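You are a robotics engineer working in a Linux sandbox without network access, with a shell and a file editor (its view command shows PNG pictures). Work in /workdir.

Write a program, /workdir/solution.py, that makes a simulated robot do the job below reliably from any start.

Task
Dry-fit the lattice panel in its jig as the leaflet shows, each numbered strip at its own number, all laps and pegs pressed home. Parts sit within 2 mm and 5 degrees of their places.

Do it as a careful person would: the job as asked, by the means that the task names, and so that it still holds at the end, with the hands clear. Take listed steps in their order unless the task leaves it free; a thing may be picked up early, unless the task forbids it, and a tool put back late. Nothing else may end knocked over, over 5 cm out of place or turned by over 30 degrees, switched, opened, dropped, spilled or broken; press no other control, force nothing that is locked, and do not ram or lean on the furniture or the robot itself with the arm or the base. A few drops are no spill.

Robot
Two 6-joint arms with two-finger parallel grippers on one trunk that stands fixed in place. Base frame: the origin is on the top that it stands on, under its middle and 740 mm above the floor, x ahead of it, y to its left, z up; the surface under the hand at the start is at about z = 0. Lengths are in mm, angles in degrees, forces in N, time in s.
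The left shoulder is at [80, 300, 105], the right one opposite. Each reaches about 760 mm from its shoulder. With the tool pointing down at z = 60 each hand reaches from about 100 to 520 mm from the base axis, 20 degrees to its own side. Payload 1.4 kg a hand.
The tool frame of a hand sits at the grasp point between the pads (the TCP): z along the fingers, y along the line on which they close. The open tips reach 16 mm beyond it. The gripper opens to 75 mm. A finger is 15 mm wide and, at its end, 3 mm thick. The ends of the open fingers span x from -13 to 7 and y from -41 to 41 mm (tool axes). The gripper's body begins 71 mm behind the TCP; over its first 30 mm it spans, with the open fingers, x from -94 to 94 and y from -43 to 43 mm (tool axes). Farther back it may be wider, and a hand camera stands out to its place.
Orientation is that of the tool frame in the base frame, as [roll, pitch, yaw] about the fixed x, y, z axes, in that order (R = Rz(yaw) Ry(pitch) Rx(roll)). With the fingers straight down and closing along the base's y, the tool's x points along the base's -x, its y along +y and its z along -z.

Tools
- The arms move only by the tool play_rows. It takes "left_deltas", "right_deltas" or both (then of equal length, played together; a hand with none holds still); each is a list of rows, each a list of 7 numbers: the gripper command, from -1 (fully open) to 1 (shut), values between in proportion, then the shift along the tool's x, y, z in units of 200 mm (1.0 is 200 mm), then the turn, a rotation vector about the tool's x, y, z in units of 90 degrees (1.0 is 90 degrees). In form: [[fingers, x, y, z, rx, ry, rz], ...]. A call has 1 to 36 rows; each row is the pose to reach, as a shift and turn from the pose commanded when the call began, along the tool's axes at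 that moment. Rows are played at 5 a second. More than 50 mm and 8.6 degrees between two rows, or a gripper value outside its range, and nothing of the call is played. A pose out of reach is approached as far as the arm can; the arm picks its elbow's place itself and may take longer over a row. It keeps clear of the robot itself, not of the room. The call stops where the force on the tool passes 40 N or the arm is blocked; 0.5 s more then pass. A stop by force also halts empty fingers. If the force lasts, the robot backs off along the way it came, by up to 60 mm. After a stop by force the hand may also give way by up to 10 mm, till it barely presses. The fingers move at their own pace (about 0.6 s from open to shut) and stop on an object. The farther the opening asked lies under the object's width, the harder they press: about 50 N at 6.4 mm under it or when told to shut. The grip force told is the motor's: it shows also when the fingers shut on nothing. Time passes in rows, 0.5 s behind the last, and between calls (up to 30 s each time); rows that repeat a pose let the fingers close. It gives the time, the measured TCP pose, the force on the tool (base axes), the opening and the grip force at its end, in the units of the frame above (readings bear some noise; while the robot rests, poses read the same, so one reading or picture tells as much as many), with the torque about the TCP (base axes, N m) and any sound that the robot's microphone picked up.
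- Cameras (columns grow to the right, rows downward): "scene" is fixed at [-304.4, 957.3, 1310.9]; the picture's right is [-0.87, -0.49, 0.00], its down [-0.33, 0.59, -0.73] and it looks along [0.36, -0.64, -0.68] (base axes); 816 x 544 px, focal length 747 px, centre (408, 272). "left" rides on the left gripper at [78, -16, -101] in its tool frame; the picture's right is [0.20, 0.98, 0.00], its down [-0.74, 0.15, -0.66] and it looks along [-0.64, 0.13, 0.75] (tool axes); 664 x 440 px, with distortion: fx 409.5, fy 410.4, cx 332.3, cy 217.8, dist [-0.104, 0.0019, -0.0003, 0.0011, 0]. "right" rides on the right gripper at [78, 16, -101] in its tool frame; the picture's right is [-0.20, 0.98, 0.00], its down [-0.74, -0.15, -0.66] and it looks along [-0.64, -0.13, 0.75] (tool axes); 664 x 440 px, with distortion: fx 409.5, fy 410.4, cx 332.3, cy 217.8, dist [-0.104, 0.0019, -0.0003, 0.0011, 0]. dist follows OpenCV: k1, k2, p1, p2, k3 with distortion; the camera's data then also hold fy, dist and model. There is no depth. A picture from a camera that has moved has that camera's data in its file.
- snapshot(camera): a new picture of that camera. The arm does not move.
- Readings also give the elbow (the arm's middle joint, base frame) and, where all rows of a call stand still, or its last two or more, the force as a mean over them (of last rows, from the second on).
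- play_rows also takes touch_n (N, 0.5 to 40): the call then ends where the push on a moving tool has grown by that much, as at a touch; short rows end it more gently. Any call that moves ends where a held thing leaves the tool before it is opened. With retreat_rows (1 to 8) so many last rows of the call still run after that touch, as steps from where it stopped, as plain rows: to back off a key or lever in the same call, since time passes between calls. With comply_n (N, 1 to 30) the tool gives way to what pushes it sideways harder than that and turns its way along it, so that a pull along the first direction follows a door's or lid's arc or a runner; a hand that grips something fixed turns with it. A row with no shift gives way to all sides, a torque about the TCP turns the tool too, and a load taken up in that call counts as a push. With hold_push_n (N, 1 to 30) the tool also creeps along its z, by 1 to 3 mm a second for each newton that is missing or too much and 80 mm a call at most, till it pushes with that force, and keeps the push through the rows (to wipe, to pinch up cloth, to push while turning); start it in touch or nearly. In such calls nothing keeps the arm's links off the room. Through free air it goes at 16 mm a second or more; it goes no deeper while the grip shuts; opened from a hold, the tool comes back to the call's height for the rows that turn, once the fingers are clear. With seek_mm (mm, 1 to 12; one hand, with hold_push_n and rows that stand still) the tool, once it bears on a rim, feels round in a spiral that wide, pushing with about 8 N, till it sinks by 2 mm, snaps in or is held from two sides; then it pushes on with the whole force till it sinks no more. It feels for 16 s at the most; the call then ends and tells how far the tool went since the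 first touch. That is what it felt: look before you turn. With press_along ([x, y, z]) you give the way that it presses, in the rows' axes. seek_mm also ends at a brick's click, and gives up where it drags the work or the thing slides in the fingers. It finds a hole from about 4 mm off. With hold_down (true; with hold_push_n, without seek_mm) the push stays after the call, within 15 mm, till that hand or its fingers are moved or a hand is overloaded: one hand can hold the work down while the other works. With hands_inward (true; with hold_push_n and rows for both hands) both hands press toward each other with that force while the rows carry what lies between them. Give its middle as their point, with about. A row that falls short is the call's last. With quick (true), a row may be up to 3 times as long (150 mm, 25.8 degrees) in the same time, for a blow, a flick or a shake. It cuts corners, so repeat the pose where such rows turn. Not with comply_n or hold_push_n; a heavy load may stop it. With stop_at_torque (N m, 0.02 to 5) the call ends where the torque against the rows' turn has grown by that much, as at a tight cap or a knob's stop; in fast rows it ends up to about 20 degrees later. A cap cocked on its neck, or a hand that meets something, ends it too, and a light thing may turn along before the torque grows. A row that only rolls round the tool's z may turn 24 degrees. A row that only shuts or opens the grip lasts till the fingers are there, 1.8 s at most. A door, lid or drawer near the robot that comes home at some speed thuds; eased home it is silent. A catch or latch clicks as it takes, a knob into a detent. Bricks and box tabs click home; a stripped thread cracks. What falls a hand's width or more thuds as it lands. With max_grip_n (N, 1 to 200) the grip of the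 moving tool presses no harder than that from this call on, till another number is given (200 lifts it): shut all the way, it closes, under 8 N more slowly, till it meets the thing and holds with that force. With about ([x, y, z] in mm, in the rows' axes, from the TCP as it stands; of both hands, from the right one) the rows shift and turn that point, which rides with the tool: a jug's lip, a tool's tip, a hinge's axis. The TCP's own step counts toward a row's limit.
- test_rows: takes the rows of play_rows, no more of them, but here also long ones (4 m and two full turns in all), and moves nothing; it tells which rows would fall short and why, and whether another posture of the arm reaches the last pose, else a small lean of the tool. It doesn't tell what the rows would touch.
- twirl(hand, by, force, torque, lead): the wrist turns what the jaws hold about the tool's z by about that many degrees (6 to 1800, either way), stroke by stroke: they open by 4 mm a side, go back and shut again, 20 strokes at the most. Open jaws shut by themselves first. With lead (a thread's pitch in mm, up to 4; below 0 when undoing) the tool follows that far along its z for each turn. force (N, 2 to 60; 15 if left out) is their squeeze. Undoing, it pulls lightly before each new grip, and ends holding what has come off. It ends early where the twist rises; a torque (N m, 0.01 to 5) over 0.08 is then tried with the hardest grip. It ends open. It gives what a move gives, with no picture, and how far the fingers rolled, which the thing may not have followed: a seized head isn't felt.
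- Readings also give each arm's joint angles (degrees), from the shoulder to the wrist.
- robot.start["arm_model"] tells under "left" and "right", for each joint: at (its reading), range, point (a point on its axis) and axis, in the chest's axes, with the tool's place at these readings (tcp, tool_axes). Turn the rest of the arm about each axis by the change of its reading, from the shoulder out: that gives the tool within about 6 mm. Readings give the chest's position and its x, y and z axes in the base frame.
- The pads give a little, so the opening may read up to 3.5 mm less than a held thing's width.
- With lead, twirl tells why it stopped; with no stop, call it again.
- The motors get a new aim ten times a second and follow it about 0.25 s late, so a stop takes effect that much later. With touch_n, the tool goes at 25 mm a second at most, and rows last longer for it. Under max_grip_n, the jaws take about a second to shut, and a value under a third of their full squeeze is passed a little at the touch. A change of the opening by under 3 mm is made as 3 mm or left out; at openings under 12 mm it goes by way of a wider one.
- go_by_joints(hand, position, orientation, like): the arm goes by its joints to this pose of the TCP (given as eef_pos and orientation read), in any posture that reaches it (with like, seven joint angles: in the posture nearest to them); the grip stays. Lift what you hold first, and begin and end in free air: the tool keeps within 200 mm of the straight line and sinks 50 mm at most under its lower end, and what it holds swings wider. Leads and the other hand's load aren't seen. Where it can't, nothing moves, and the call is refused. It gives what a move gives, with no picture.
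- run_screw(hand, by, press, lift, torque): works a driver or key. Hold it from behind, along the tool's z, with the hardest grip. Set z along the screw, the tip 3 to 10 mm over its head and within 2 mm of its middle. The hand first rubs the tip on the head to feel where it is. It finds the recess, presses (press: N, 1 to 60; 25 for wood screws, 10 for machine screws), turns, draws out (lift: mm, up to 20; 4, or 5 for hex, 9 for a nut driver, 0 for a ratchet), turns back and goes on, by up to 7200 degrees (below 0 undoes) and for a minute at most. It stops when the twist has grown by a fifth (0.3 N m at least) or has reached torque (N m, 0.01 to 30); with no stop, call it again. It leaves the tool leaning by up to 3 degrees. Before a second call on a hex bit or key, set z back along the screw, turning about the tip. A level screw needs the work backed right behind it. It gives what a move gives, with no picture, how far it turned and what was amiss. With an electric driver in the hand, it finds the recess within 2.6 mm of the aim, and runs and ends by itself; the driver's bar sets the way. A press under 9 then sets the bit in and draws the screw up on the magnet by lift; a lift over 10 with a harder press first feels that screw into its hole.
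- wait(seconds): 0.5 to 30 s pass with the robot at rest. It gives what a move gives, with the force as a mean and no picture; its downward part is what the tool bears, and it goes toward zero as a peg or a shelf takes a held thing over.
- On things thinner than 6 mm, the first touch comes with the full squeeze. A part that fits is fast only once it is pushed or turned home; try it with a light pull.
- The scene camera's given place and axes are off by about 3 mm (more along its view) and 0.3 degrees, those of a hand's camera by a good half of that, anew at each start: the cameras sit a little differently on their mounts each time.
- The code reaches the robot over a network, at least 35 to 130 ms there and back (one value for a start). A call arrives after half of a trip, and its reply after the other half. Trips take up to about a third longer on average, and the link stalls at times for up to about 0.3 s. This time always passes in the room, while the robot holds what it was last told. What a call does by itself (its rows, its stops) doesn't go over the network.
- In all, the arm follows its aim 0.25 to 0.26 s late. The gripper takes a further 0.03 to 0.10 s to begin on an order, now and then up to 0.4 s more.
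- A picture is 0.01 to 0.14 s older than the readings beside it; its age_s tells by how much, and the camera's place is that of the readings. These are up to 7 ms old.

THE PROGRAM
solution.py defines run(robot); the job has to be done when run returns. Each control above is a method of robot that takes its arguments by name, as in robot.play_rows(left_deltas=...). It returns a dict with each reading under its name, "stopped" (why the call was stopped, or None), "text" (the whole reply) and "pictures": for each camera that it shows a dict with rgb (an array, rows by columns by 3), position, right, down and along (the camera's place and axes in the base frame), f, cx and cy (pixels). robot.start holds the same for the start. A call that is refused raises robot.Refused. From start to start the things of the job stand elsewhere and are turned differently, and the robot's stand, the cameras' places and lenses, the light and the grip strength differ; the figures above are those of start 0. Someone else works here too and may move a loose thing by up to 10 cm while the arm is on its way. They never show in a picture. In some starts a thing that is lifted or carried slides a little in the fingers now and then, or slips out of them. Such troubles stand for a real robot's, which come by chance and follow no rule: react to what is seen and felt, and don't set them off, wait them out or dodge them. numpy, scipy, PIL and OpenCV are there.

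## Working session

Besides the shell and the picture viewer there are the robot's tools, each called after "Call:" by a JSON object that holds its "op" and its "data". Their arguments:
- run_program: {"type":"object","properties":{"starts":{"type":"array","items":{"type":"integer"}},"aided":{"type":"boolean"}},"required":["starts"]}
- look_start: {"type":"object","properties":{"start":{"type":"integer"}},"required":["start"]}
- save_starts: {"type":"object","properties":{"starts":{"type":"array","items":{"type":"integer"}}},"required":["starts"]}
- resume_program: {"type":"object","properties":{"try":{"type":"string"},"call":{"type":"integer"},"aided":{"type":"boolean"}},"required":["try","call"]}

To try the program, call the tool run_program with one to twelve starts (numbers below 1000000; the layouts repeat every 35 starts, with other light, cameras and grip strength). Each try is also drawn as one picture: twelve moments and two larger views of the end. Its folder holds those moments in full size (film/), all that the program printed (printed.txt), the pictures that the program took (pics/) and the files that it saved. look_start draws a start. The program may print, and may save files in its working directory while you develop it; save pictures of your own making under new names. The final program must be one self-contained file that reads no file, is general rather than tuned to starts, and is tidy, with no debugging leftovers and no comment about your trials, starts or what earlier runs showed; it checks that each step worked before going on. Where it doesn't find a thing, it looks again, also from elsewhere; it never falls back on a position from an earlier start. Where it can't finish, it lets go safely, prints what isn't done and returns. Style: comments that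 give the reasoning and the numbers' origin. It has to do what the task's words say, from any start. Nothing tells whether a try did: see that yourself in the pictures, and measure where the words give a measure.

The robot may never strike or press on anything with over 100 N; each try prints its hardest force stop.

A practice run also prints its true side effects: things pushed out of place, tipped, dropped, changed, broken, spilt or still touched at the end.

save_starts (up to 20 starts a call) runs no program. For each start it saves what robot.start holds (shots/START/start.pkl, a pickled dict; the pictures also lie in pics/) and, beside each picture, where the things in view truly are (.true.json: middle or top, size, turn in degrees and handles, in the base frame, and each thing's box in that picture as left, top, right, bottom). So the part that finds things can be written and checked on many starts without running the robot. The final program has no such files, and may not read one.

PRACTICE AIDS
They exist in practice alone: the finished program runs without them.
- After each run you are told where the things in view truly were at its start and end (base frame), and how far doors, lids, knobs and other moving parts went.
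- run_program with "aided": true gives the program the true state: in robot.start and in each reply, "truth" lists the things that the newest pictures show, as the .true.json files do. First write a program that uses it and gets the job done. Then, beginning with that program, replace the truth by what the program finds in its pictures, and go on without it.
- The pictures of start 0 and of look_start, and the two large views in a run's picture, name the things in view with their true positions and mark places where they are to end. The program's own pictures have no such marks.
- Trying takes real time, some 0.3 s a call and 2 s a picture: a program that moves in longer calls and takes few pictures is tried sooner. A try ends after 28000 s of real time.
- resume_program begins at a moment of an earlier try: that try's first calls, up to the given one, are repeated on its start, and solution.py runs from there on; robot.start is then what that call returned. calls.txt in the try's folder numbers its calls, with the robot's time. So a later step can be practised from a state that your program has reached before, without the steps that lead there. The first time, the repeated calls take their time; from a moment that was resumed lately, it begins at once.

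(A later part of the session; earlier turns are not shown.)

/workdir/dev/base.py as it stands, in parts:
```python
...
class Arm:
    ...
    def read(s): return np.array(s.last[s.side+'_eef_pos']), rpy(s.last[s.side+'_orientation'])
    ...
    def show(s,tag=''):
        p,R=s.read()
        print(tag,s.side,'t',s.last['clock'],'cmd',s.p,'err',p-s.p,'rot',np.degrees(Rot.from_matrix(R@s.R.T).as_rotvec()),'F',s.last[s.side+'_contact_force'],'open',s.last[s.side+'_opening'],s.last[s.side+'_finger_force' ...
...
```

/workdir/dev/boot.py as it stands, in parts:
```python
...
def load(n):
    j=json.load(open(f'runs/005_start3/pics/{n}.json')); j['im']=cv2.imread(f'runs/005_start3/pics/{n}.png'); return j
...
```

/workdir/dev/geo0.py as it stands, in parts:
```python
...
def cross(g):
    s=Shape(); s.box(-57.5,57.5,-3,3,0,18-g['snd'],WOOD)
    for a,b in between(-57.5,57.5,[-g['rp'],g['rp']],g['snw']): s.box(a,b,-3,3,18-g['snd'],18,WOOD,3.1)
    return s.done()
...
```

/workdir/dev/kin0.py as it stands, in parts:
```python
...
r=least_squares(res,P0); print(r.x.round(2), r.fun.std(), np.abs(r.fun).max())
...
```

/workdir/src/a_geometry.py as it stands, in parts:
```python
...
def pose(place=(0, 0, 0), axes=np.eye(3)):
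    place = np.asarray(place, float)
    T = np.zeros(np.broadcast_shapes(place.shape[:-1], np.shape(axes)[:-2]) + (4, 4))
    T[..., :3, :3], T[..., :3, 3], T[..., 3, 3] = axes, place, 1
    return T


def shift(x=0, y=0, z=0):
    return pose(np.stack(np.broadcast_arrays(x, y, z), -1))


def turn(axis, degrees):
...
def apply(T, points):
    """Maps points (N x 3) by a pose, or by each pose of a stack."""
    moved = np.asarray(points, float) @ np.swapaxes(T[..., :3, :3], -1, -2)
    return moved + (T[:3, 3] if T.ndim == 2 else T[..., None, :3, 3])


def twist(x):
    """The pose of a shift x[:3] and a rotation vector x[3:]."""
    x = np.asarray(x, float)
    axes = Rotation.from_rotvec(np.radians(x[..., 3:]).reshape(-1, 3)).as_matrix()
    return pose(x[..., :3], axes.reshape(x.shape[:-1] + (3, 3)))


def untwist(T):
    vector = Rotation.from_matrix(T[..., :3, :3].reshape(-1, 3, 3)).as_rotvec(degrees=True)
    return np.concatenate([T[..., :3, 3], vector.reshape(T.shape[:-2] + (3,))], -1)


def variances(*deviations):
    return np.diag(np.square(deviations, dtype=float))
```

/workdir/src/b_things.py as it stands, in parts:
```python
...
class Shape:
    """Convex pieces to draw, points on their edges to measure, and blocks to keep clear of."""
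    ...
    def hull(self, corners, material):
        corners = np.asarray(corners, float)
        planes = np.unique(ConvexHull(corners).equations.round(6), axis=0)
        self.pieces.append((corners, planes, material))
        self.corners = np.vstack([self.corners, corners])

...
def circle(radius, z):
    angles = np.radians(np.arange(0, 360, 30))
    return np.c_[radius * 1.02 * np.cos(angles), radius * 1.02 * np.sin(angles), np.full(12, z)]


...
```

View /workdir/tmp/a.png

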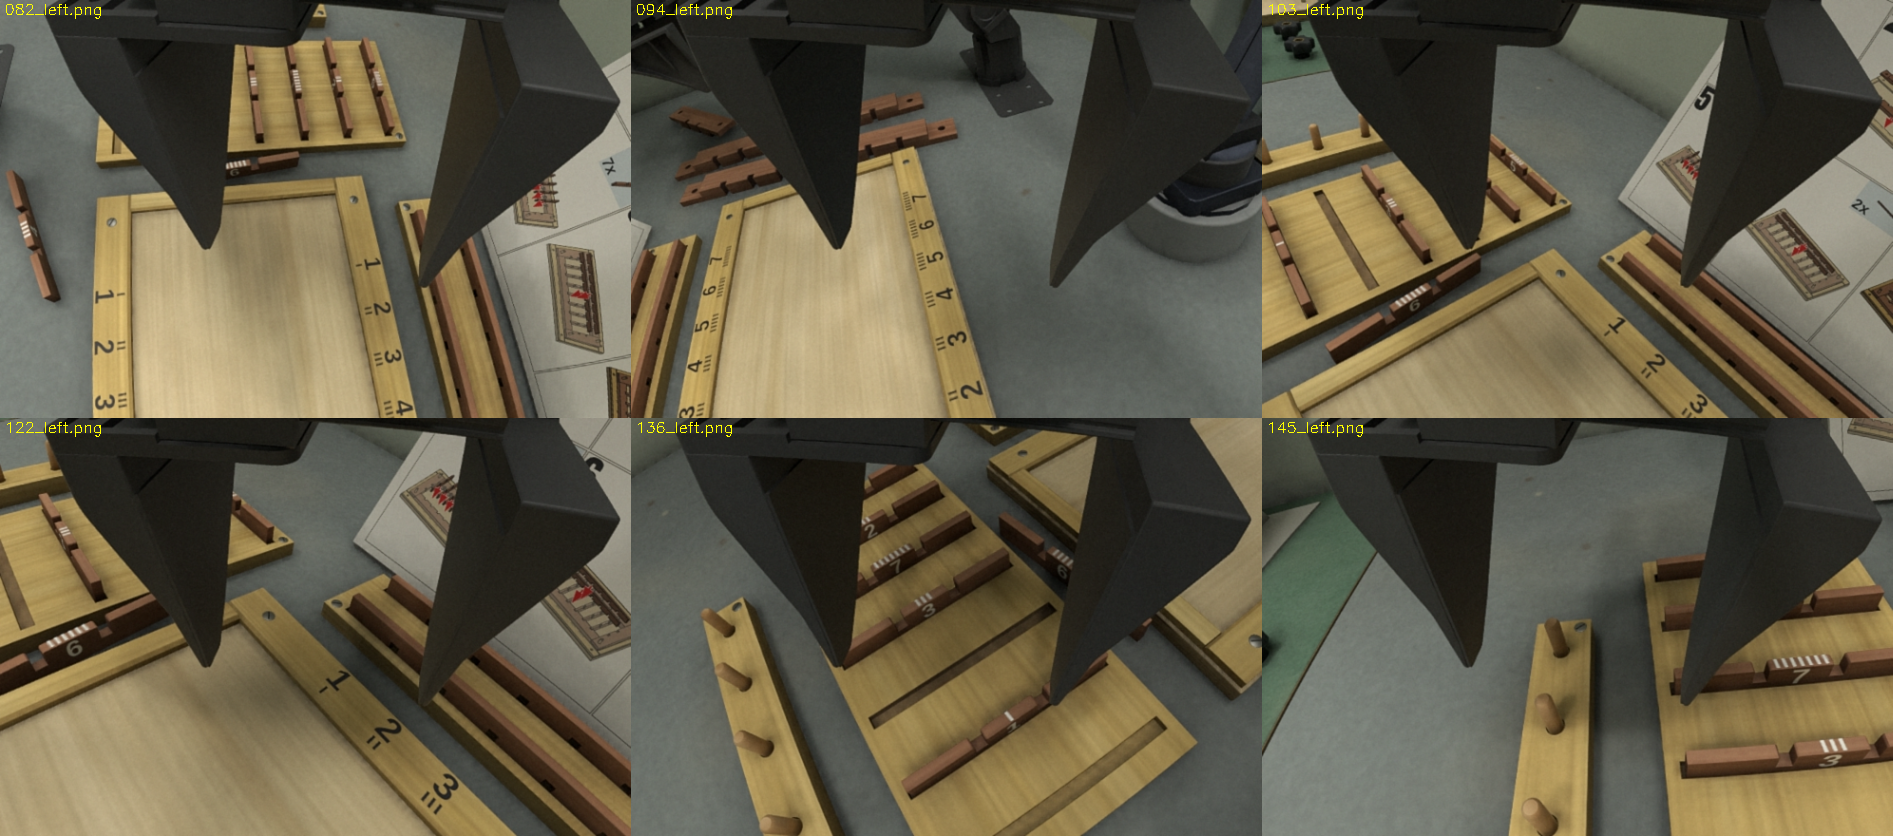

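```bash
cd /workdir && cat > src/c_vision.py <<'EOF'
# ------------------------------------------------------------------------------------------------
# Pictures: casting rays at the model, and fitting its edges to those in a picture.
# A "thing" is a pair (shape, pose); "xy" is a ray's direction in the camera's axes, at z = 1.
# ------------------------------------------------------------------------------------------------

LUMA = np.array([.299, .587, .114])
# Brightness and two colour differences; those are weighted up as wood differs mainly in hue.
YCC = np.array([LUMA, 3 * ((1, 0, 0) - LUMA), 2 * ((0, 0, 1) - LUMA)])
TONES = COLOURS @ YCC.T
RANDOM = np.random.default_rng(0)


class View:
    """One picture. told: the camera's pose as reported; camera: its best known world pose."""

    def __init__(self, picture):
        self.rgb = picture['rgb'].astype('f4')
        self.ycc = cv2.transform(self.rgb, YCC)
        self.f = picture['f']
        self.size = np.array(self.rgb.shape[1::-1])
        self.matrix = np.array([[self.f, 0, picture['cx']],
                                [0, picture.get('fy', self.f), picture['cy']], [0, 0, 1]])
        self.dist = np.array(picture.get('dist', np.zeros(5)), float)
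        axes = np.array([picture['right'], picture['down'], picture['along']]).T
        self.told = self.camera = pose(picture['position'], Rotation.from_matrix(axes).as_matrix())
        self.hand = []  # the gripper and what it holds, where they show in the picture
        soft = np.log(cv2.GaussianBlur(self.rgb, (0, 0), .7) + 4)
        self.hue = soft[..., :2] - soft[..., 1:]  # log of red / green and of green / blue
        self.grey = np.zeros(2)                   # the hue that the grey bench has here

    def pixel(self, xy):
        x, y = xy[..., 0], xy[..., 1]
        k1, k2, p1, p2 = self.dist[:4]
        r2 = np.minimum(x * x + y * y, 2.5)  # the polynomial folds back far outside the picture
        radial = 1 + k1 * r2 + k2 * r2 * r2
        bent = np.stack([x * radial + 2 * p1 * x * y + p2 * (r2 + 2 * x * x),
                         y * radial + 2 * p2 * x * y + p1 * (r2 + 2 * y * y)], -1)
        return bent * self.matrix.diagonal()[:2] + self.matrix[:2, 2]

    def inside(self, xy, border=3):
        pixel = self.pixel(xy)
        return ((pixel >= border) & (pixel <= self.size - 1 - border)).all(-1)

    def project(self, points):
        local = apply(inv(self.camera), points)
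        return local[..., :2] / np.maximum(local[..., 2:], 1), local[..., 2]

    def grid(self, step):
        """The rays of every step-th pixel, as rows by columns."""
        pixels = np.stack(np.meshgrid(*(np.arange(0., n, step) for n in self.size)), -1)
        rays = cv2.undistortPoints(pixels.reshape(-1, 1, 2), self.matrix, self.dist)
        return rays.reshape(pixels.shape)

    def sample(self, image, xy):
        pixel = np.atleast_3d(self.pixel(xy).astype('f4')) if xy.ndim == 3 else \
            self.pixel(xy).astype('f4')[:, None]
        found = cv2.remap(image, pixel, None, cv2.INTER_CUBIC, borderMode=cv2.BORDER_REPLICATE)
        return found if xy.ndim == 3 else found[:, 0]

    def redness(self):
        """About 0.35 on the parts, 0.2 on the pegs, and near 0 on pine, plywood and bench."""
        return ((self.hue - self.grey) @ (1, -.35)).astype('f4')

    def yellowness(self):
        """About 0.45 on pine, 0.25 on plywood, and near 0 on everything else."""
        return ((self.hue - self.grey) @ (-.35, 1)).astype('f4')

    def on_plane(self, xy, z):
        rays = np.c_[xy, np.ones(len(xy))] @ self.camera[:3, :3].T
        return self.camera[:3, 3] + rays * (z - self.camera[2, 3]) / np.minimum(rays[:, 2:], -1e-3)


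def cast(camera, things, xy, shrink=0.):
    """For each ray: depth, material, how far the face points up, and which thing it meets."""
    rays = np.c_[xy, np.ones(len(xy))]
    depth = -(camera[2, 3] + shrink) / np.minimum(rays @ camera[2, :3], -1e-3)
    material, up, which = np.full(len(xy), BENCH), np.ones(len(xy)), np.full(len(xy), -1)
    world = inv(camera)

    def near(corners, x, y):
        if corners[:, 2].max() < 5:
            return np.zeros(0, int)
        spots = corners[:, :2] / np.maximum(corners[:, 2:], 1)
        low, high = spots.min(0), spots.max(0)
        return np.flatnonzero((x >= low[0]) & (x <= high[0]) & (y >= low[1]) & (y <= high[1]))

    for number, (shape, T) in enumerate(things):
        M = world @ T
        subset = near(apply(M, shape.corners), rays[:, 0], rays[:, 1])
        if not len(subset):
            continue
        eye, x, y, local = inv(M)[:3, 3], rays[subset, 0], rays[subset, 1], rays[subset] @ M[:3, :3]
        for corners, planes, stuff in shape.pieces:
            j = near(apply(M, corners), x, y)
            if not len(j):
                continue
            slope = planes[:, :3] @ local[j].T
            slope[np.abs(slope) < 1e-9] = 1e-9
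            t = -(planes[:, :3] @ eye + planes[:, 3] + shrink)[:, None] / slope
            entries = np.where(slope < 0, t, -1e9)
            entry, leave = entries.max(0), np.where(slope > 0, t, 1e9).min(0)
            hit = (entry < leave) & (entry > 0) & (entry < depth[subset[j]])
            i = subset[j[hit]]
            depth[i], material[i], which[i] = entry[hit], stuff, number
            up[i] = planes[entries[:, hit].argmax(0), :3] @ T[2, :3]
    return depth, material, up, which


class Edges:
    """The points on a group's edges that should show, with the colour step across each."""

    def __init__(self, view, group, others, limit=900):
        camera, things = view.camera, group + others
        rows = np.vstack([np.c_[apply(T, shape.edges[:, :3]), shape.edges[:, 3:6] @ T[:3, :3].T,
                                shape.edges[:, 6]] for shape, T in group])
        xy, depth = view.project(rows[:, :3])
        along = rows[:, 3:6] @ camera[:3, :3]
        along = along[:, :2] - xy * along[:, 2:]
        keep = np.flatnonzero((depth > 30) & view.inside(xy, 4) & (norm(along, axis=1) > .25))
        keep = keep[cast(camera, things, xy[keep], .15)[0] > depth[keep]]
        rows, xy, depth, along = rows[keep], xy[keep], depth[keep], along[keep]
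        along /= norm(along, axis=1, keepdims=True)
        across = along[:, ::-1] * (-1, 1)

        # Paint the model at four spots across the edge. Light comes from above, so upright faces
        # are about half as bright. Only a clear step with nothing else close to it is of use.
        spots = xy[:, None] + np.array([-2.6, -.7, .7, 2.6])[:, None] / view.f * across[:, None]
        behind, material, up, _ = (a.reshape(-1, 4)
                                   for a in cast(camera, things, spots.reshape(-1, 2)))
        tone = TONES[material] * (.48 + .52 * up.clip(0, 1))[..., None]
        mark = rows[:, 6].astype(int)
        tone[mark >= 0, :2] = TONES[mark[mark >= 0], None]
        steps = np.diff(tone, axis=1) / ((tone[:, 1:, :1] + tone[:, :-1, :1]) / 2 + 10)
        size = norm(steps, axis=2)
        keep = np.flatnonzero((size[:, 1] > .3) & (size[:, ::2].max(1, initial=0) < .2)
                              & (behind.min(1, initial=1e9) > depth - 12))
        if len(keep) > limit:
            keep = keep[np.linspace(0, len(keep) - 1, limit).astype(int)]
        self.view, self.count = view, len(keep)
        self.points, self.xy, self.depth = rows[keep, :3], xy[keep], depth[keep]
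        self.along, self.across = along[keep], across[keep]
        self.step, self.thin = steps[keep, 1], mark[keep] == INK

    def jacobian(self, frame):
        """Pixels that each point moves across its edge for a twist of the group about frame."""
        gradient = np.c_[self.across, -(self.across * self.xy).sum(1)]
        gradient = gradient * (self.view.f / self.depth[:, None]) @ self.view.camera[:3, :3].T
        gradient = gradient @ frame[:3, :3]
        return np.c_[gradient, np.radians(np.cross(apply(inv(frame), self.points), gradient))]

    def search(self, reach):
        """For each point, the four best fitting steps within reach: score and offset (pixels)."""
        view = self.view
        offsets = np.arange(-reach - 3, reach + 4)
        rays = self.xy[:, None] + offsets[:, None] * self.across[:, None] / view.f
        line = sum(view.sample(view.ycc, rays + t * self.along[:, None] / view.f)
                   for t in (-1, 0, 1)) / 3
        change = line[:, 4:] - line[:, :-4]  # the cameras blur colour more than brightness
        change[..., 0] = line[:, 3:-1, 0] - line[:, 1:-3, 0]
        change[self.thin] = ((line[:, 4:] + line[:, :-4]) / 2 - line[:, 2:-2])[self.thin]
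        level = np.maximum(line[:, 3:-1, 0] + line[:, 1:-3, 0], 0) / 2 + 10
        wanted = self.step.copy()
        wanted[self.thin, 1:] = 0
        wanted /= norm(wanted, axis=1, keepdims=True) + 1e-9
        response = np.einsum('nkc,nc->nk', change, wanted)
        agreement = (response / (norm(change, axis=2) + .1)).clip(0, 1) ** 3
        strength = (response / level - .04) / (.3 * norm(self.step, axis=1, keepdims=True))
        a, b, c = response[:, :-2], response[:, 1:-1], response[:, 2:]
        score = ((b >= a) & (b > c) & view.inside(rays[:, 3:-3], 2)) * \
            (strength.clip(0, 1) * agreement)[:, 1:-1]
        offset = offsets[3:-3] + ((c - a) / (2 * np.maximum(2 * b - a - c, 1e-4))).clip(-.5, .5)
        best = np.argsort(-score, axis=1)[:, :4]
        return np.take_along_axis(score, best, 1), np.take_along_axis(offset, best, 1)


class Fit:
    """The twist x about frame that lays a rigid group of things on the picture.

    prior: the covariance that x has beforehand. information: what the picture tells about x.
    share: how many of the count edge points were found, from 0 to about 0.85.
    """

    def __init__(self, view, group, others, frame, prior):
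        self.x, self.information, self.share, self.count = np.zeros(6), np.zeros((6, 6)), 0., 0
        self.move = pose()
        for first in (True, False, False):
            edges = Edges(view, [(shape, self.move @ T) for shape, T in group], others)
            if edges.count < 8:
                self.share = self.count = 0
                return
            self.improve(edges, edges.jacobian(frame @ twist(self.x)), prior, first)
            self.move = frame @ twist(self.x) @ inv(frame)

    def improve(self, edges, J, prior, first):
        spread = np.percentile(np.sqrt(np.einsum('ni,ij,nj->n', J, prior, J)), 80)
        reach = int(np.clip(2.5 * spread, 4, 70)) if first else 4
        score, offset = edges.search(reach)
        guesses, widths = np.zeros((1, 6)), (1.5, 1, .7, .7)
        if reach > 4:
            # Notches and tallies repeat, so the nearest edge may be the wrong one: draw many
            # twists from the prior, and follow up those that bring most points near an edge.
            guesses = RANDOM.multivariate_normal(np.zeros(6), prior, 80 * reach)
            guesses[0] = 0
            bins = np.arange(-reach - 8, reach + 9)
            nearness = (score[..., None] * np.exp(-(offset[..., None] - bins) ** 2 / 18)).max(1)
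            index = (np.rint(guesses @ J.T).astype(int) - bins[0]).clip(0, len(bins) - 1)
            guesses = guesses[np.argsort(-nearness[np.arange(len(J)), index].sum(1))[:24]]
            widths = (4, 3, 3, 2, 2, 1.5, 1.5, 1, 1, .7)
        # Neighbouring points err alike: all together count as 40 at most, of 0.5 pixels each.
        noise, firmness = .25 * max(1, edges.count / 40), np.linalg.inv(prior)
        for width in widths:
            misses = offset - (guesses @ J.T)[..., None]
            weights = score * np.exp(-misses ** 2 / (2 * width ** 2))
            best = weights.argmax(2)[..., None]
            weights, misses = (np.take_along_axis(a, best, 2)[..., 0] for a in (weights, misses))
            information = (J.T * weights[:, None]) @ J / noise
            pull = (weights * misses) @ J / noise - (self.x + guesses) @ firmness
            guesses = guesses + np.linalg.solve(information + firmness, pull[..., None])[..., 0]
        unlikely = np.einsum('hi,ij,hj->h', self.x + guesses, firmness, self.x + guesses)
        best = np.argmax(weights.sum(1) - 2 * noise * unlikely)
        self.x = untwist(twist(self.x) @ twist(guesses[best]))
        self.information, self.edges, self.weights = information[best], edges, weights[best]
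        self.share, self.count = weights[best].mean(), edges.count


EOF
cat > src/d_arm.py <<'EOF'
# ------------------------------------------------------------------------------------------------
# An arm's build: the joint axes of robot.start['arm_model'], the gripper as pictures show it
# ------------------------------------------------------------------------------------------------

SIDES = {'left': 1, 'right': -1}
UPPER_ARM, FOREARM, WRIST = 264, (-60, 245), 74
DOWN = turn(Y, 180)                     # tool axes with the fingers pointing down
TOOL = shift(-44, 0, -166.3) @ DOWN     # the TCP lies 44 mm beside the roll axis
TIP = 16                                # from the TCP to the fingertips
# Where the hand cameras are told to sit, in the tool's axes.
MOUNTS = {'left': twist([78.4, -15.8, -101.5, -34.354, -27.971, 74.70]),
          'right': twist([78.4, 15.9, -101.5, -29.514, -36.2475, 96.824])}
# The joints' ranges; the elbow is straight at 14 degrees, and is kept well bent.
LOWEST, HIGHEST = np.array([-148, -88, 26, -88, -88, -118]), np.array([148, 118, 175, 88, 88, 118])


def links(q):
    """The frames behind the six joints, seen from the arm's root; the last one is the tool's."""
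    q = np.moveaxis(q, -1, 0)
    return list(itertools.accumulate(
        [turn(Z, q[0]), shift(20) @ turn(Y, q[1]), shift(z=UPPER_ARM) @ turn(Y, q[2]),
         shift(FOREARM[0], 0, FOREARM[1]) @ turn(Y, q[3] - 180), shift(z=-WRIST) @ turn(X, q[4]),
         turn(Z, q[5]) @ TOOL], np.matmul))


def joints(tool):
    """The joint angles for a tool pose seen from the root, elbow up; NaN where out of reach."""
    flange = tool @ inv(TOOL)
    x, y, z = np.moveaxis(flange[..., :3, 3], -1, 0)
    swing = np.arctan2(y, x)
    M = turn(Z, -np.degrees(swing)) @ flange
    pitch = np.arctan2(M[..., 0, 2], M[..., 2, 2])
    out, up = np.hypot(x, y) - 20 + WRIST * np.sin(pitch), z + WRIST * np.cos(pitch)
    forearm = np.hypot(*FOREARM)
    cosine = (out ** 2 + up ** 2 - UPPER_ARM ** 2 - forearm ** 2) / (2 * UPPER_ARM * forearm)
    bend = np.arccos(np.where(np.abs(cosine) <= 1, cosine, np.nan))
    shoulder = np.arctan2(out, up) - np.arctan2(forearm * np.sin(bend),
                                                UPPER_ARM + forearm * cosine)
    elbow = bend + np.arctan2(-FOREARM[0], FOREARM[1])
    return np.degrees(np.stack([swing, shoulder, elbow, pitch + np.pi - shoulder - elbow,
                                np.arcsin(-M[..., 1, 2].clip(-1, 1)),
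                                np.arctan2(M[..., 1, 0], M[..., 1, 1])], -1))


def leeway(q):
    """Degrees to the nearest joint limit."""
    return np.nan_to_num(np.minimum(q - LOWEST, HIGHEST - q).min(-1), nan=-99)


def torques(frames, point, force):
    """What a force at a point does to each joint (N m), all seen from the arm's root."""
    axes = np.stack([T[..., :3, axis] for T, axis in zip(frames, (Z, Y, Y, Y, X))]
                    + [-frames[5][..., :3, Z]], -2)
    pivots = np.stack([T[..., :3, 3] for T in frames[:5] + frames[4:5]], -2)
    return (np.cross(point[..., None, :] - pivots, force) * axes).sum(-1) / 1000


def own_weight(q):
    """The joint torques of the arm's own weight. Rough masses do, as only their trend is used."""
    frames = links(q)
    _, shoulder, elbow, wrist, yaw, tool = (T[..., :3, 3] for T in frames)
    masses = ((1, (shoulder + elbow) / 2, 1.4), (2, (elbow + wrist) / 2, 1), (3, yaw, .4),
              (5, .36 * tool + .64 * yaw, .9))
    return sum(torques(frames, point, (0, 0, -9.81 * kg)) * (np.arange(6) <= last)
               for last, point, kg in masses)


# A finger by its cross-sections: tool z, x of its back edge, thickness. Its front is at x = 5.5.
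FINGER = np.array([(16, -6, 2.7), (-10, -22, 8.5), (-35, -48, 19), (-62, -94, 30)])


def gripper_shape(opening):
    """What the gripper hides in its own camera's picture, with 2 mm to spare."""
    shape = Shape()
    for side in (-1, 1):
        rings = [[(x, side * (opening / 2 + y), z + 2) for x in (back - 2, 7.5)
                  for y in (-2, thickness + 2)] for z, back, thickness in FINGER]
        for lower, upper in zip(rings, rings[1:]):
            shape.hull(lower + upper, BLACK)
        shape.hull([(x, side * y, z) for x in (-94, 7.5) for z in (-52, -80)
                    for y in (opening / 2 - 2, opening / 2 + 29)], BLACK)
    shape.hull([(x, y - opening / 2, z) for x in (-3, 7) for y in (-28, 38) for z in (-61, -75)],
               BLACK)
    shape.hull([(x, y, z) for x in (0, 5) for y in (-70, 70) for z in (-68, -90)], BLACK)
    return shape


EOF
cat > dev/lib.py <<'EOF'
import glob, pickle, json, sys, time, os
for _f in sorted(glob.glob('/workdir/src/[a-z]_*.py')): exec(compile(open(_f).read(),_f,'exec'))
np.set_printoptions(precision=2, suppress=True, linewidth=200)
JIG=pickle.load(open('/workdir/tmp/jig.pkl','rb'))
def draw(view,fits,scale=2,rot=True):
    im=cv2.resize(view.rgb[...,::-1].astype('u1'),None,fx=scale,fy=scale,interpolation=cv2.INTER_CUBIC)
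    for f in fits:
        if not f.count: continue
        for p,w in zip(view.pixel(f.edges.xy),f.weights):
            cv2.circle(im,tuple(np.rint(((p+.5)*scale-.5)*16).astype(int)),18,(0,255,0) if w>.4 else (0,200,255) if w>.1 else (255,0,255),-1,cv2.LINE_AA,4)
    return cv2.rotate(im,cv2.ROTATE_180) if rot else im
def mont(ims,cols,out='/workdir/tmp/a.png'):
    h=max(i.shape[0] for i in ims); w=max(i.shape[1] for i in ims)
    ims=[cv2.copyMakeBorder(i,0,h-i.shape[0],0,w-i.shape[1],0) for i in ims]
    while len(ims)%cols: ims.append(np.zeros_like(ims[0]))
    cv2.imwrite(out,np.vstack([np.hstack(ims[i:i+cols]) for i in range(0,len(ims),cols)]))
EOF
cat > /tmp/t.py <<'EOF'
exec(open('dev/lib.py').read())
L=[e for e in pickle.load(open('runs/005_start3/log.pkl','rb')) if 'snap' in e]
g,cams=pickle.load(open('tmp/ba.pkl','rb'))
W=FIXTURE+[LEAFLET]+[(LONG.shape,T) for T in LONG_SLOTS]+[(CROSS.shape,CROSS_SLOTS[k+3]) for k in(-2,0,1,2,3)]+[(PEG.shape,T) for T in PEG_SLOTS]
W+=[(k.shape,shift(g[n+'x'],g[n+'y'])@turn(Z,g[n+'a'])) for n,k in dict(s1=STILE,s2=STILE,r1=RAIL,r2=RAIL,c1=CROSS,c2=CROSS).items()]
G=gripper_shape(75); out={}
for i in range(0,62,3):
    v=View(L[i]['rep']['pictures'][L[i]['side']]); v.camera=cams[i]; hand=[(G,cams[i]@inv(MOUNTS[L[i]['side']]))]
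    t=time.time(); xy=v.grid(2); d,m,u,w=cast(v.camera,W+hand,xy.reshape(-1,2)); t1=time.time()-t; m=m.reshape(xy.shape[:2]); u=u.reshape(m.shape)
    v.grey=np.median(v.hue[::2,::2][m==BENCH],0); r=v.redness()[::2,::2]; y=v.yellowness()[::2,::2]
    for k in(BENCH,PINE,PLY,WOOD,DOWEL,BLACK):
        for up in(0,1):
            s=cv2.erode(((m==k)&((u>.5)==up)).astype('u1'),np.ones((2,2)))>0; out.setdefault((k,up),[]).append(np.c_[r[s],y[s],v.ycc[::2,::2,0][s]])
    t=time.time(); f=Fit(v,FIXTURE,W[4:]+hand,v.camera,variances(3,3,3,1,1,1)); print(i,v.grey,f.x,round(f.share,2),f.count,'%.2f %.2f'%(t1,time.time()-t))
for k,a in out.items():
    a=np.vstack(a)
    if len(a): print(k,len(a),'red',np.percentile(a[:,0],[1,10,50,90,99]),'yel',np.percentile(a[:,1],[1,10,50,90,99]),np.median(a[:,2]))
EOF
OMP_NUM_THREADS=1 python3 /tmp/t.py
```

```text
0 [-0.07  0.04] [ 0.08  0.41  0.12  0.04 -0.01 -0.  ] 0.76 408 0.03 0.04
3 [-0.07  0.04] [-0.2   0.33 -0.4   0.07  0.03 -0.01] 0.74 715 0.03 0.07
6 [-0.07  0.05] [-0.55 -0.13  0.03 -0.02  0.07  0.06] 0.86 461 0.03 0.05
9 [-0.07  0.05] [-0.16  0.38 -0.02  0.07 -0.    0.01] 0.78 393 0.03 0.04
12 [-0.07  0.03] [-0.45 -0.52 -0.29 -0.1   0.08  0.02] 0.8 517 0.02 0.05
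15 [-0.08  0.04] [ 0.41  0.15 -0.06  0.07 -0.07 -0.07] 0.6 131 0.02 0.02
18 [-0.07  0.04] [-0.18 -0.62  0.23 -0.12  0.05  0.07] 0.73 325 0.03 0.04
21 [-0.07  0.05] [-0.55  0.28  0.46  0.07  0.17  0.  ] 0.67 181 0.02 0.02
24 [-0.07  0.04] [-2.25 -1.11  2.04  0.01  0.55  0.6 ] 0.44 132 0.02 0.02
27 [-0.08  0.05] [-0.32  1.16  1.01  0.22  0.07 -0.02] 0.59 115 0.02 0.02
30 [-0.05  0.07] [-0.18  0.67 -0.44  0.09  0.02 -0.05] 0.76 706 0.03 0.07
33 [-0.04  0.09] [ 0.19 -0.34  0.38 -0.08 -0.02 -0.01] 0.77 413 0.04 0.04
36 [-0.05  0.07] [-0.17  0.74 -0.62  0.05 -0.02 -0.08] 0.76 499 0.02 0.04
39 [-0.04  0.07] [-0.37  0.48 -0.27  0.07  0.09  0.02] 0.85 549 0.03 0.06
42 [-0.04  0.07] [-0.11 -0.24  0.2  -0.1   0.01  0.05] 0.61 260 0.02 0.03
45 [-0.04  0.08] [ 3.19  2.37  2.63 -0.04 -0.5  -0.18] 0.8 250 0.03 0.03
48 [-0.04  0.08] [-0.18  0.19 -0.01  0.02  0.08  0.02] 0.83 380 0.03 0.04
51 [-0.05  0.06] [ 0.15  0.45 -0.46  0.06 -0.05 -0.04] 0.79 447 0.02 0.04
54 [-0.04  0.07] [ 0.4  -0.07 -0.47  0.04  0.02 -0.03] 0.83 387 0.03 0.04
57 [-0.04  0.06] [-0.04  0.4  -0.47  0.07  0.12 -0.02] 0.85 428 0.02 0.04
60 [-0.04  0.07] [-0.14 -0.87 -0.31 -0.05  0.02  0.02] 0.88 240 0.02 0.03
(0, 1) 347701 red [-0.04 -0.02 -0.    0.02  0.05] yel [-0.04 -0.02  0.    0.02  0.11] 88.451004
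(1, 0) 12353 red [-0.01  0.02  0.04  0.07  0.11] yel [0.23 0.35 0.42 0.53 0.69] 50.151
(1, 1) 172619 red [0.02 0.04 0.05 0.07 0.12] yel [0.17 0.3  0.35 0.39 0.43] 125.476
(2, 0) 4038 red [0.   0.04 0.07 0.09 0.12] yel [0.03 0.22 0.28 0.4  0.48] 46.1905
(2, 1) 223114 red [0.05 0.06 0.07 0.08 0.09] yel [0.11 0.13 0.15 0.18 0.21] 163.484
(3, 0) 33036 red [0.11 0.24 0.29 0.32 0.4 ] yel [-0.    0.1   0.19  0.3   0.44] 37.96
(3, 1) 54464 red [0.14 0.25 0.28 0.3  0.31] yel [0.03 0.09 0.11 0.15 0.22] 88.761
(4, 0) 502 red [0.08 0.12 0.16 0.18 0.2 ] yel [0.23 0.28 0.36 0.48 0.61] 73.5635
(4, 1) 241 red [0.08 0.1  0.14 0.16 0.18] yel [0.16 0.18 0.24 0.33 0.39] 123.421005
(8, 0) 503431 red [-0.05 -0.01  0.04  0.08  0.28] yel [-0.05 -0.02  0.04  0.16  0.37] 39.686
(8, 1) 1857 red [-0.14 -0.04  0.02  0.06  0.12] yel [-0.07 -0.03  0.03  0.14  0.43] 41.359
```

```bash
cd /workdir && python3 - <<'EOF'
import re
s=open('src/c_vision.py').read()
s=s.replace('"""About 0.35 on the parts, 0.2 on the pegs, and near 0 on pine, plywood and bench."""','"""About 0.28 on the parts, 0.16 on the pegs, and under 0.09 on jig, racks and bench."""')
s=s.replace('"""About 0.45 on pine, 0.25 on plywood, and near 0 on everything else."""','"""About 0.35 on pine, 0.15 on plywood, and 0 on the bench."""')
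s=s.replace("""        pixel = np.atleast_3d(self.pixel(xy).astype('f4')) if xy.ndim == 3 else \\
            self.pixel(xy).astype('f4')[:, None]
        found = cv2.remap(image, pixel, None, cv2.INTER_CUBIC, borderMode=cv2.BORDER_REPLICATE)
        return found if xy.ndim == 3 else found[:, 0]
""","""        \"\"\"The image's values along rays that are given as rows by columns.\"\"\"
        return cv2.remap(image, self.pixel(xy).astype('f4'), None, cv2.INTER_CUBIC,
                         borderMode=cv2.BORDER_REPLICATE)
""")
open('src/c_vision.py','w').write(s)
EOF
cat > src/e_finding.py <<'EOF'
# ------------------------------------------------------------------------------------------------
# Finding the jig and the parts in a picture
# ------------------------------------------------------------------------------------------------

RED = .18          # halfway between the redness of the parts and that of everything else
PEG_RED = .115     # the same for the paler pegs
STOCK = [(kind.shape, slot) for kind, slots in SLOTS.items() for slot in slots]


def find_jig(view):
    """The jig's pose in the base frame from a scene picture, or None."""
    cell, half = 5, 100  # a plan of the bench in cells of 5 mm, and the template's half size
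    xs, ys = np.arange(-700, 1200, cell), np.arange(-1100, 1100, cell)
    plan = np.stack(np.broadcast_arrays(xs[:, None], ys, FLOOR), -1)
    xy = view.project(plan)[0]
    seen = view.inside(xy)
    # Most of what lies before the robot is bare bench.
    before = seen & (np.abs(plan[..., 0] - 250) < 300) & (np.abs(plan[..., 1]) < 450)
    view.grey = np.median(view.sample(view.hue, xy)[before], 0)
    yellow = (view.sample(view.yellowness(), xy).clip(0, .35) * seen).astype('f4')
    cells = np.stack(np.meshgrid(*[np.arange(-half, half + 1)] * 2, indexing='ij'), -1)
    above = shift(z=1e5) @ turn(X, 180)
    material = cast(above, FIXTURE, cells.reshape(-1, 2) * (1, -1) * cell / 1e5)[1]
    template = np.select([material == PINE, material == PLY], [1, .45]).reshape(cells.shape[:2])
    template = (template - cv2.GaussianBlur(template, (0, 0), 6)).astype('f4')
    found = []
    for yaw in range(0, 360, 3):
        turned = cv2.warpAffine(template, cv2.getRotationMatrix2D((half, half), yaw, 1),
                                template.shape)
        _, score, _, (j, i) = cv2.minMaxLoc(cv2.matchTemplate(yellow, turned, cv2.TM_CCORR))
        found.append((score, xs[i + half], ys[j + half], yaw))
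    _, x, y, yaw = max(found)
    jig = shift(x, y) @ turn(Z, yaw)
    view.camera = inv(jig) @ view.told
    fit = Fit(view, FIXTURE, STOCK + [LEAFLET], pose(), variances(5, 5, 2, .2, .2, 1.5))
    if fit.share < .25:
        return None
    view.camera = inv(fit.move) @ view.camera
    return jig @ fit.move


class Survey:
    """A picture compared with the model at every second pixel."""

    STEP = 2

    def __init__(self, view, things):
        self.view, self.things = view, things + view.hand
        self.rays = view.grid(self.STEP)
        depth, material, _, which = cast(view.camera, self.things, self.rays.reshape(-1, 2))
        self.depth, self.material, self.which = (a.reshape(self.rays.shape[:2])
                                                 for a in (depth, material, which))
        self.points = apply(view.camera, np.dstack([self.rays * self.depth[..., None], self.depth]))
        x0, x1, y0, y1 = BENCH_AREA
        self.on_bench = ((self.points[..., :2] > (x0, y0))
                         & (self.points[..., :2] < (x1, y1))).all(-1)
        self.red = view.redness()[::self.STEP, ::self.STEP]

    def bench_hue(self):
        """The hue of the bare bench, if enough of it is in view."""
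        bare = self.on_bench & (self.material == BENCH)
        if bare.mean() > .04:
            return np.median(self.view.hue[::self.STEP, ::self.STEP][bare], 0)
        return None

    def strays(self, level=RED):
        """Masks of the patches of wood that the model doesn't explain, largest first."""
        explained = np.isin(self.material, (WOOD, DOWEL, BLACK, PAPER)).astype('u1')
        explained = cv2.dilate(explained, np.ones((3, 3))) > 0
        bright = self.view.ycc[::self.STEP, ::self.STEP, 0] > 15
        wood = (self.red > level) & bright & self.on_bench & ~explained
        # The white tallies and the dark notches would cut a strip into pieces.
        size = int(9 * self.view.f / np.median(self.depth) / self.STEP) * 2 + 1
        joined = cv2.morphologyEx(wood.astype('u1'), cv2.MORPH_CLOSE, np.ones((min(size, 9),) * 2))
        count, labels = cv2.connectedComponents(joined)
        area = (self.depth * self.STEP / self.view.f) ** 2  # of a pixel, in square mm
        areas = np.bincount(labels[wood], area[wood], count)
        return [wood & (labels == k) for k in np.argsort(-areas) if k and areas[k] > 120]

    def outline(self, patch, z):
        """A patch laid on the plane at z: its middle with x along it, its length and width."""
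        points = self.view.on_plane(self.rays[patch], z)
        weights = self.depth[patch] ** 3
        along = np.linalg.eigh(np.cov(points[:, :2].T, aweights=weights))[1][:, 1]
        frame = turn(Z, np.degrees(np.arctan2(along[1], along[0])))
        low, high = np.percentile(apply(inv(frame), points), (.3, 99.7), axis=0)
        return frame @ pose((low + high) / 2), *(high - low)[:2]

    def silhouette(self, kind, T):
        """The pixels at which a part in that pose would show."""
        depth, _, _, which = cast(self.view.camera, [(kind.shape, T)], self.rays.reshape(-1, 2))
        return ((which == 0) & (depth < self.depth.ravel() + 1)).reshape(self.depth.shape)

    def coloured(self, kind, silhouette):
        """How much of a silhouette has the part's colour."""
        level = PEG_RED if kind is PEG else RED
        return (self.red[silhouette] > level).mean() if silhouette.any() else 0.


def tally_scores(view, T, others):
    """How well 1 to 7 white bars fit the top of a cross strip; None if it doesn't show well."""
    along = np.arange(-14, 14.1, .25)
    points = apply(T, np.stack(np.broadcast_arrays(along, [[-1.5], [0], [1.5]], CROSS.height), -1))
    xy, depth = view.project(points)
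    hidden = cast(view.camera, others, xy.reshape(-1, 2))[0] < depth.ravel() - 1
    pixels = norm(view.pixel(xy[1, -1]) - view.pixel(xy[1, 0])) / 28  # per mm along the strip
    steep = view.camera[2, 3] - points[1, 56, 2] > .5 * norm(view.camera[:3, 3] - points[1, 56])
    if hidden.any() or not view.inside(xy).all() or pixels * TALLY < 4 or not steep:
        return None
    profile = view.sample(view.rgb, xy)[..., 2].mean(0)  # white stands out most in blue
    scores = []
    for number in NUMBER_Y:
        bars = TALLY * (np.arange(number) - (number - 1) / 2)
        # The strip may be a millimetre off along itself; two would turn a bar into a gap.
        trials = [np.exp(-(along[:, None] - bars - slip) ** 2 / (2 * .8 ** 2)).sum(1)
                  for slip in np.arange(-1, 1.1, .25)]
        scores.append(max(np.corrcoef(profile, trial)[0, 1] for trial in trials))
    return np.array(scores)


EOF
cat > /tmp/t.py <<'EOF'
exec(open('dev/lib.py').read())
ims=[]
for s in range(35):
    st=pickle.load(open(f'shots/{s}/start.pkl','rb')); v=View(st['pictures']['scene']); t=time.time()
    J=find_jig(v)
    if J is None: print(s,'none'); continue
    f=Fit(v,FIXTURE,STOCK+[LEAFLET],pose(),variances(1,1,1,.1,.1,.1))
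    sv=Survey(v,FIXTURE+STOCK+[LEAFLET]); P=sv.strays()
    print(s,untwist(J)-np.r_[JIG[s],0,0,0,0],round(f.share,2),f.count,v.grey,sv.bench_hue(),'%.1f'%(time.time()-t),[(*np.rint((J@o[0])[:2,3]).astype(int).tolist(),round(o[1]),round(o[2])) for o in (sv.outline(p,9) for p in P)])
EOF
OMP_NUM_THREADS=1 python3 /tmp/t.py
```

```text
0 [  5.21 -10.96   2.91  -0.29  -0.09  -0.1 ] 0.45 900 [-0.02  0.03] [-0.04  0.02] 0.3 [(345, -503, 242, 112), (461, -669, 117, 42), (182, -596, 60, 33), (513, -470, 57, 36), (94, 152, 93, 13), (667, -548, 31, 24), (476, -547, 36, 19), (407, 184, 29, 4)]
1 [-3.02 -0.4  -1.26  0.14 -0.02 -0.26] 0.48 900 [0.06 0.09] [0.04 0.08] 0.3 [(332, -145, 379, 123), (459, -298, 160, 45), (279, -331, 168, 41), (169, 471, 51, 10), (109, 455, 50, 9)]
2 [-2.97 -5.17 -0.78 -0.06  0.08  0.06] 0.58 900 [-0.05  0.04] [-0.07  0.03] 0.3 [(246, -424, 343, 32), (368, -477, 342, 33), (314, -589, 165, 35), (565, -581, 165, 37), (125, 116, 113, 11)]
3 [-3.14 -6.2  -2.33  0.05  0.1   0.06] 0.57 900 [0.03 0.1 ] [-0.    0.09] 0.3 [(300, -320, 368, 305), (482, -397, 83, 28), (157, 142, 45, 6), (134, 200, 36, 5)]
4 [ 3.77  3.1   3.68 -0.14 -0.1   0.28] 0.47 900 [0.07 0.11] [0.05 0.1 ] 0.3 [(254, -148, 425, 131), (235, -334, 167, 35), (388, -291, 168, 35), (591, 416, 51, 17), (108, 481, 54, 6), (151, 429, 42, 5), (594, 462, 23, 10)]
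5 [ 2.97  4.25  0.11  0.05 -0.06 -0.09] 0.61 900 [0.01 0.06] [-0.01  0.04] 0.3 [(195, -150, 342, 35), (247, -64, 343, 32), (267, -260, 168, 36), (432, -307, 168, 35), (320, 544, 115, 21), (-14, 490, 116, 10)]
6 [-6.5  10.3  -1.08  0.16  0.12 -0.02] 0.51 791 [-0.04  0.08] [-0.07  0.04] 0.3 [(285, -438, 124, 39), (95, -641, 112, 36), (354, -557, 94, 37), (173, -547, 69, 35), (36, -456, 51, 36), (71, -534, 32, 22), (123, -461, 34, 21), (-162, -32, 44, 6), (-109, -73, 34, 6)]
7 [ 3.87 -6.14 -1.51 -0.17  0.06  0.21] 0.55 801 [0.03 0.11] [0.   0.11] 0.3 [(344, -361, 341, 89), (349, -504, 165, 31), (339, -595, 165, 31), (564, 265, 45, 12), (59, 69, 47, 6), (10, 82, 22, 7)]
8 [ 7.9   0.89  0.78 -0.05  0.02  0.14] 0.51 824 [0.04 0.09] [0.01 0.08] 0.3 [(344, -411, 267, 103), (517, -549, 130, 27), (70, -449, 82, 41), (393, -117, 205, 15), (67, 78, 43, 8), (17, 117, 50, 6), (273, 82, 22, 7)]
9 [ 1.72 -6.51  1.91 -0.09 -0.05 -0.21] 0.54 900 [0.03 0.16] [-0.    0.15] 0.3 [(297, -276, 393, 130), (412, -453, 163, 35), (644, -434, 63, 25), (572, -358, 59, 25), (164, 431, 50, 8), (170, 369, 45, 8)]
10 [ 6.45 -1.99 -0.68 -0.05  0.   -0.18] 0.71 900 [0.03 0.12] [-0.    0.12] 0.3 [(394, -611, 342, 35), (490, -494, 167, 34), (118, -458, 148, 34), (156, 237, 48, 6), (202, 286, 47, 6)]
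11 [ 0.03 -2.19  0.91 -0.14  0.09  0.14] 0.54 900 [0.05 0.13] [0.   0.09] 0.3 [(283, -534, 186, 95), (-18, -500, 121, 70), (342, -685, 119, 53), (286, -275, 299, 16), (137, -667, 65, 51), (26, 156, 118, 11), (112, -541, 71, 20), (40, -748, 40, 16), (-118, 30, 57, 6), (-84, -29, 50, 5)]
12 [ 1.49 -4.81  2.18 -0.13 -0.03 -0.06] 0.52 900 [-0.01  0.07] [-0.04  0.06] 0.3 [(334, -345, 346, 122), (413, -549, 164, 52), (268, -498, 86, 21)]
13 [  0.78 -16.94   2.18  -0.21  -0.02  -0.08] 0.43 623 [0.01 0.09] [-0.01  0.09] 0.3 [(351, -455, 280, 159), (428, -627, 160, 45), (528, -402, 86, 23), (497, -472, 25, 16), (168, 75, 44, 6)]
14 [  0.58 -10.14   2.86  -0.19  -0.18  -0.3 ] 0.55 900 [-0.02  0.02] [-0.04  0.  ] 0.3 [(310, -417, 278, 104), (477, -504, 58, 42), (33, 127, 48, 12), (92, 143, 49, 11)]
15 [ 5.7   7.68  1.18 -0.04  0.01  0.07] 0.51 695 [0.04 0.13] [0.03 0.12] 0.3 [(172, -628, 263, 49), (360, -446, 189, 43), (543, -545, 58, 31), (619, -498, 56, 32), (162, 89, 110, 6), (210, -531, 43, 18)]
16 [ 0.39  0.66 -1.32 -0.05  0.07 -0.24] 0.55 810 [-0.01  0.06] [-0.03  0.06] 0.3 [(359, -495, 342, 32), (250, -427, 341, 32), (84, -570, 164, 34), (328, -621, 166, 32), (351, 193, 54, 15), (411, 182, 51, 13), (79, 30, 37, 5), (90, 108, 30, 4)]
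17 [ 0.97  2.12 -2.49 -0.19  0.03  0.34] 0.53 900 [0.02 0.06] [0.   0.06] 0.3 [(346, -490, 344, 33), (369, -427, 343, 34), (628, -599, 165, 39), (369, -608, 167, 33), (112, 149, 51, 13), (170, 173, 52, 14)]
18 [4.51 5.   0.02 0.05 0.03 0.34] 0.52 900 [0.06 0.06] [0.03 0.05] 0.3 [(331, -327, 340, 47), (324, -430, 309, 49), (276, -529, 128, 49), (671, -530, 37, 31), (155, 345, 57, 7), (569, -530, 29, 14), (174, 278, 41, 7)]
19 [ 3.23 -4.39  3.51 -0.08 -0.17 -0.14] 0.63 900 [0.08 0.12] [0.05 0.09] 0.3 [(438, -580, 162, 75), (151, -522, 187, 57), (98, -706, 169, 33), (333, -467, 141, 43), (40, 121, 36, 5), (97, 94, 36, 5)]
20 [ 4.43 -1.82  5.21 -0.07 -0.33 -0.04] 0.69 900 [-0.    0.05] [-0.03  0.03] 0.3 [(409, -500, 313, 192), (535, -657, 163, 32), (106, 127, 55, 12), (103, 64, 52, 12), (278, 190, 54, 9), (351, 185, 48, 8)]
21 [ 1.83 -1.53  2.92 -0.04 -0.18 -0.23] 0.67 900 [0.03 0.09] [-0.02  0.05] 0.3 [(116, -503, 190, 143), (350, -453, 190, 106), (328, -696, 91, 41), (70, -41, 112, 9), (267, 12, 48, 11), (202, 9, 48, 9), (-77, -36, 50, 5), (-70, -104, 44, 5)]
22 [-12.     5.32  -0.91   0.19   0.1   -0.4 ] 0.49 810 [0.03 0.11] [-0.01  0.08] 0.3 [(26, -468, 226, 44), (128, -698, 158, 45), (122, -569, 128, 43), (350, -539, 85, 41), (274, -229, 221, 15), (236, -436, 27, 22), (-111, 62, 49, 8), (272, -78, 56, 5), (-92, -1, 43, 5)]
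23 [ 9.71 -4.09  3.93 -0.08 -0.08 -0.11] 0.59 848 [-0.01  0.04] [-0.05  0.01] 0.3 [(342, -430, 224, 40), (418, -513, 194, 42), (30, -558, 165, 33), (248, -654, 168, 30), (3, 77, 47, 7), (-59, 67, 46, 7), (46, 172, 47, 5), (108, 172, 47, 5), (180, -516, 15, 10)]
24 [-5.37  2.54 -1.41 -0.03  0.15  0.15] 0.5 900 [0.   0.09] [-0.03  0.08] 0.3 [(421, -334, 417, 147), (508, -485, 128, 39), (155, -408, 60, 36), (57, 113, 52, 11), (109, 76, 52, 11)]
25 [-1.76 12.73 -2.26  0.34  0.08  0.13] 0.47 900 [-0.07  0.01] [-0.09  0.  ] 0.3 [(325, -437, 298, 107), (501, -641, 165, 39), (365, -619, 74, 47), (106, 130, 105, 13), (512, -458, 45, 25)]
26 [10.66 -0.34  3.24 -0.19 -0.19 -0.29] 0.47 900 [0.04 0.1 ] [0.02 0.09] 0.3 [(334, -445, 222, 95), (51, -496, 216, 51), (496, -645, 158, 47), (99, 75, 114, 16), (198, -578, 63, 38)]
27 [ 3.77 -2.38 -1.19 -0.08  0.03 -0.29] 0.65 900 [0.04 0.08] [0.02 0.07] 0.3 [(345, -168, 373, 106), (179, -370, 114, 34), (345, 327, 48, 16), (437, -352, 40, 14), (287, 316, 50, 10), (201, 533, 22, 12)]
28 [ 4.09 12.23  2.6   0.09 -0.12  0.03] 0.6 566 [-0.02  0.09] [-0.04  0.08] 0.3 [(287, -628, 306, 128), (415, -512, 203, 102), (126, -15, 69, 37), (547, 86, 41, 23)]
29 [ 2.31 11.68  0.17  0.02  0.04  0.33] 0.56 900 [0.   0.05] [-0.03  0.04] 0.3 [(331, -367, 299, 41), (-32, -440, 109, 41), (223, -558, 148, 39), (551, -563, 87, 38), (93, -443, 54, 37), (236, 86, 47, 12), (301, 76, 48, 14), (248, -430, 25, 11)]
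30 [ 3.29 -0.32 -1.34  0.16 -0.    0.14] 0.47 900 [0.06 0.15] [0.03 0.14] 0.3 [(354, -313, 341, 111), (322, -522, 167, 38), (418, 175, 97, 13), (656, -494, 66, 30), (579, -426, 61, 21), (17, 98, 48, 14), (80, 88, 50, 14)]
31 [ 2.51  1.47  2.15 -0.07 -0.09 -0.08] 0.57 843 [0.1  0.12] [0.08 0.11] 0.3 [(344, -379, 308, 40), (419, -474, 156, 38), (257, -620, 163, 37), (109, -470, 121, 41), (676, -475, 29, 14), (70, 127, 32, 7), (85, 54, 38, 4)]
32 [-0.35  6.41  1.15 -0.04  0.03  0.  ] 0.47 900 [0.05 0.09] [0.03 0.08] 0.3 [(401, -337, 314, 45), (310, -487, 164, 42), (422, -410, 161, 47), (115, -538, 106, 37), (604, -401, 126, 35), (436, -164, 237, 13), (121, 170, 29, 8)]
33 [ 3.28  4.08  0.91  0.08 -0.02  0.16] 0.69 787 [0.08 0.17] [0.06 0.16] 0.3 [(306, -199, 342, 33), (248, -121, 341, 31), (350, -334, 165, 35), (419, -277, 162, 39), (140, 313, 45, 6), (134, 377, 38, 5)]
34 [ 5.01  5.96 -1.16  0.19  0.02  0.04] 0.48 900 [0.04 0.1 ] [0.02 0.1 ] 0.3 [(363, -322, 337, 44), (399, -594, 189, 51), (424, -425, 111, 45), (195, -413, 79, 37), (96, 73, 52, 11), (155, 50, 49, 11)]
```

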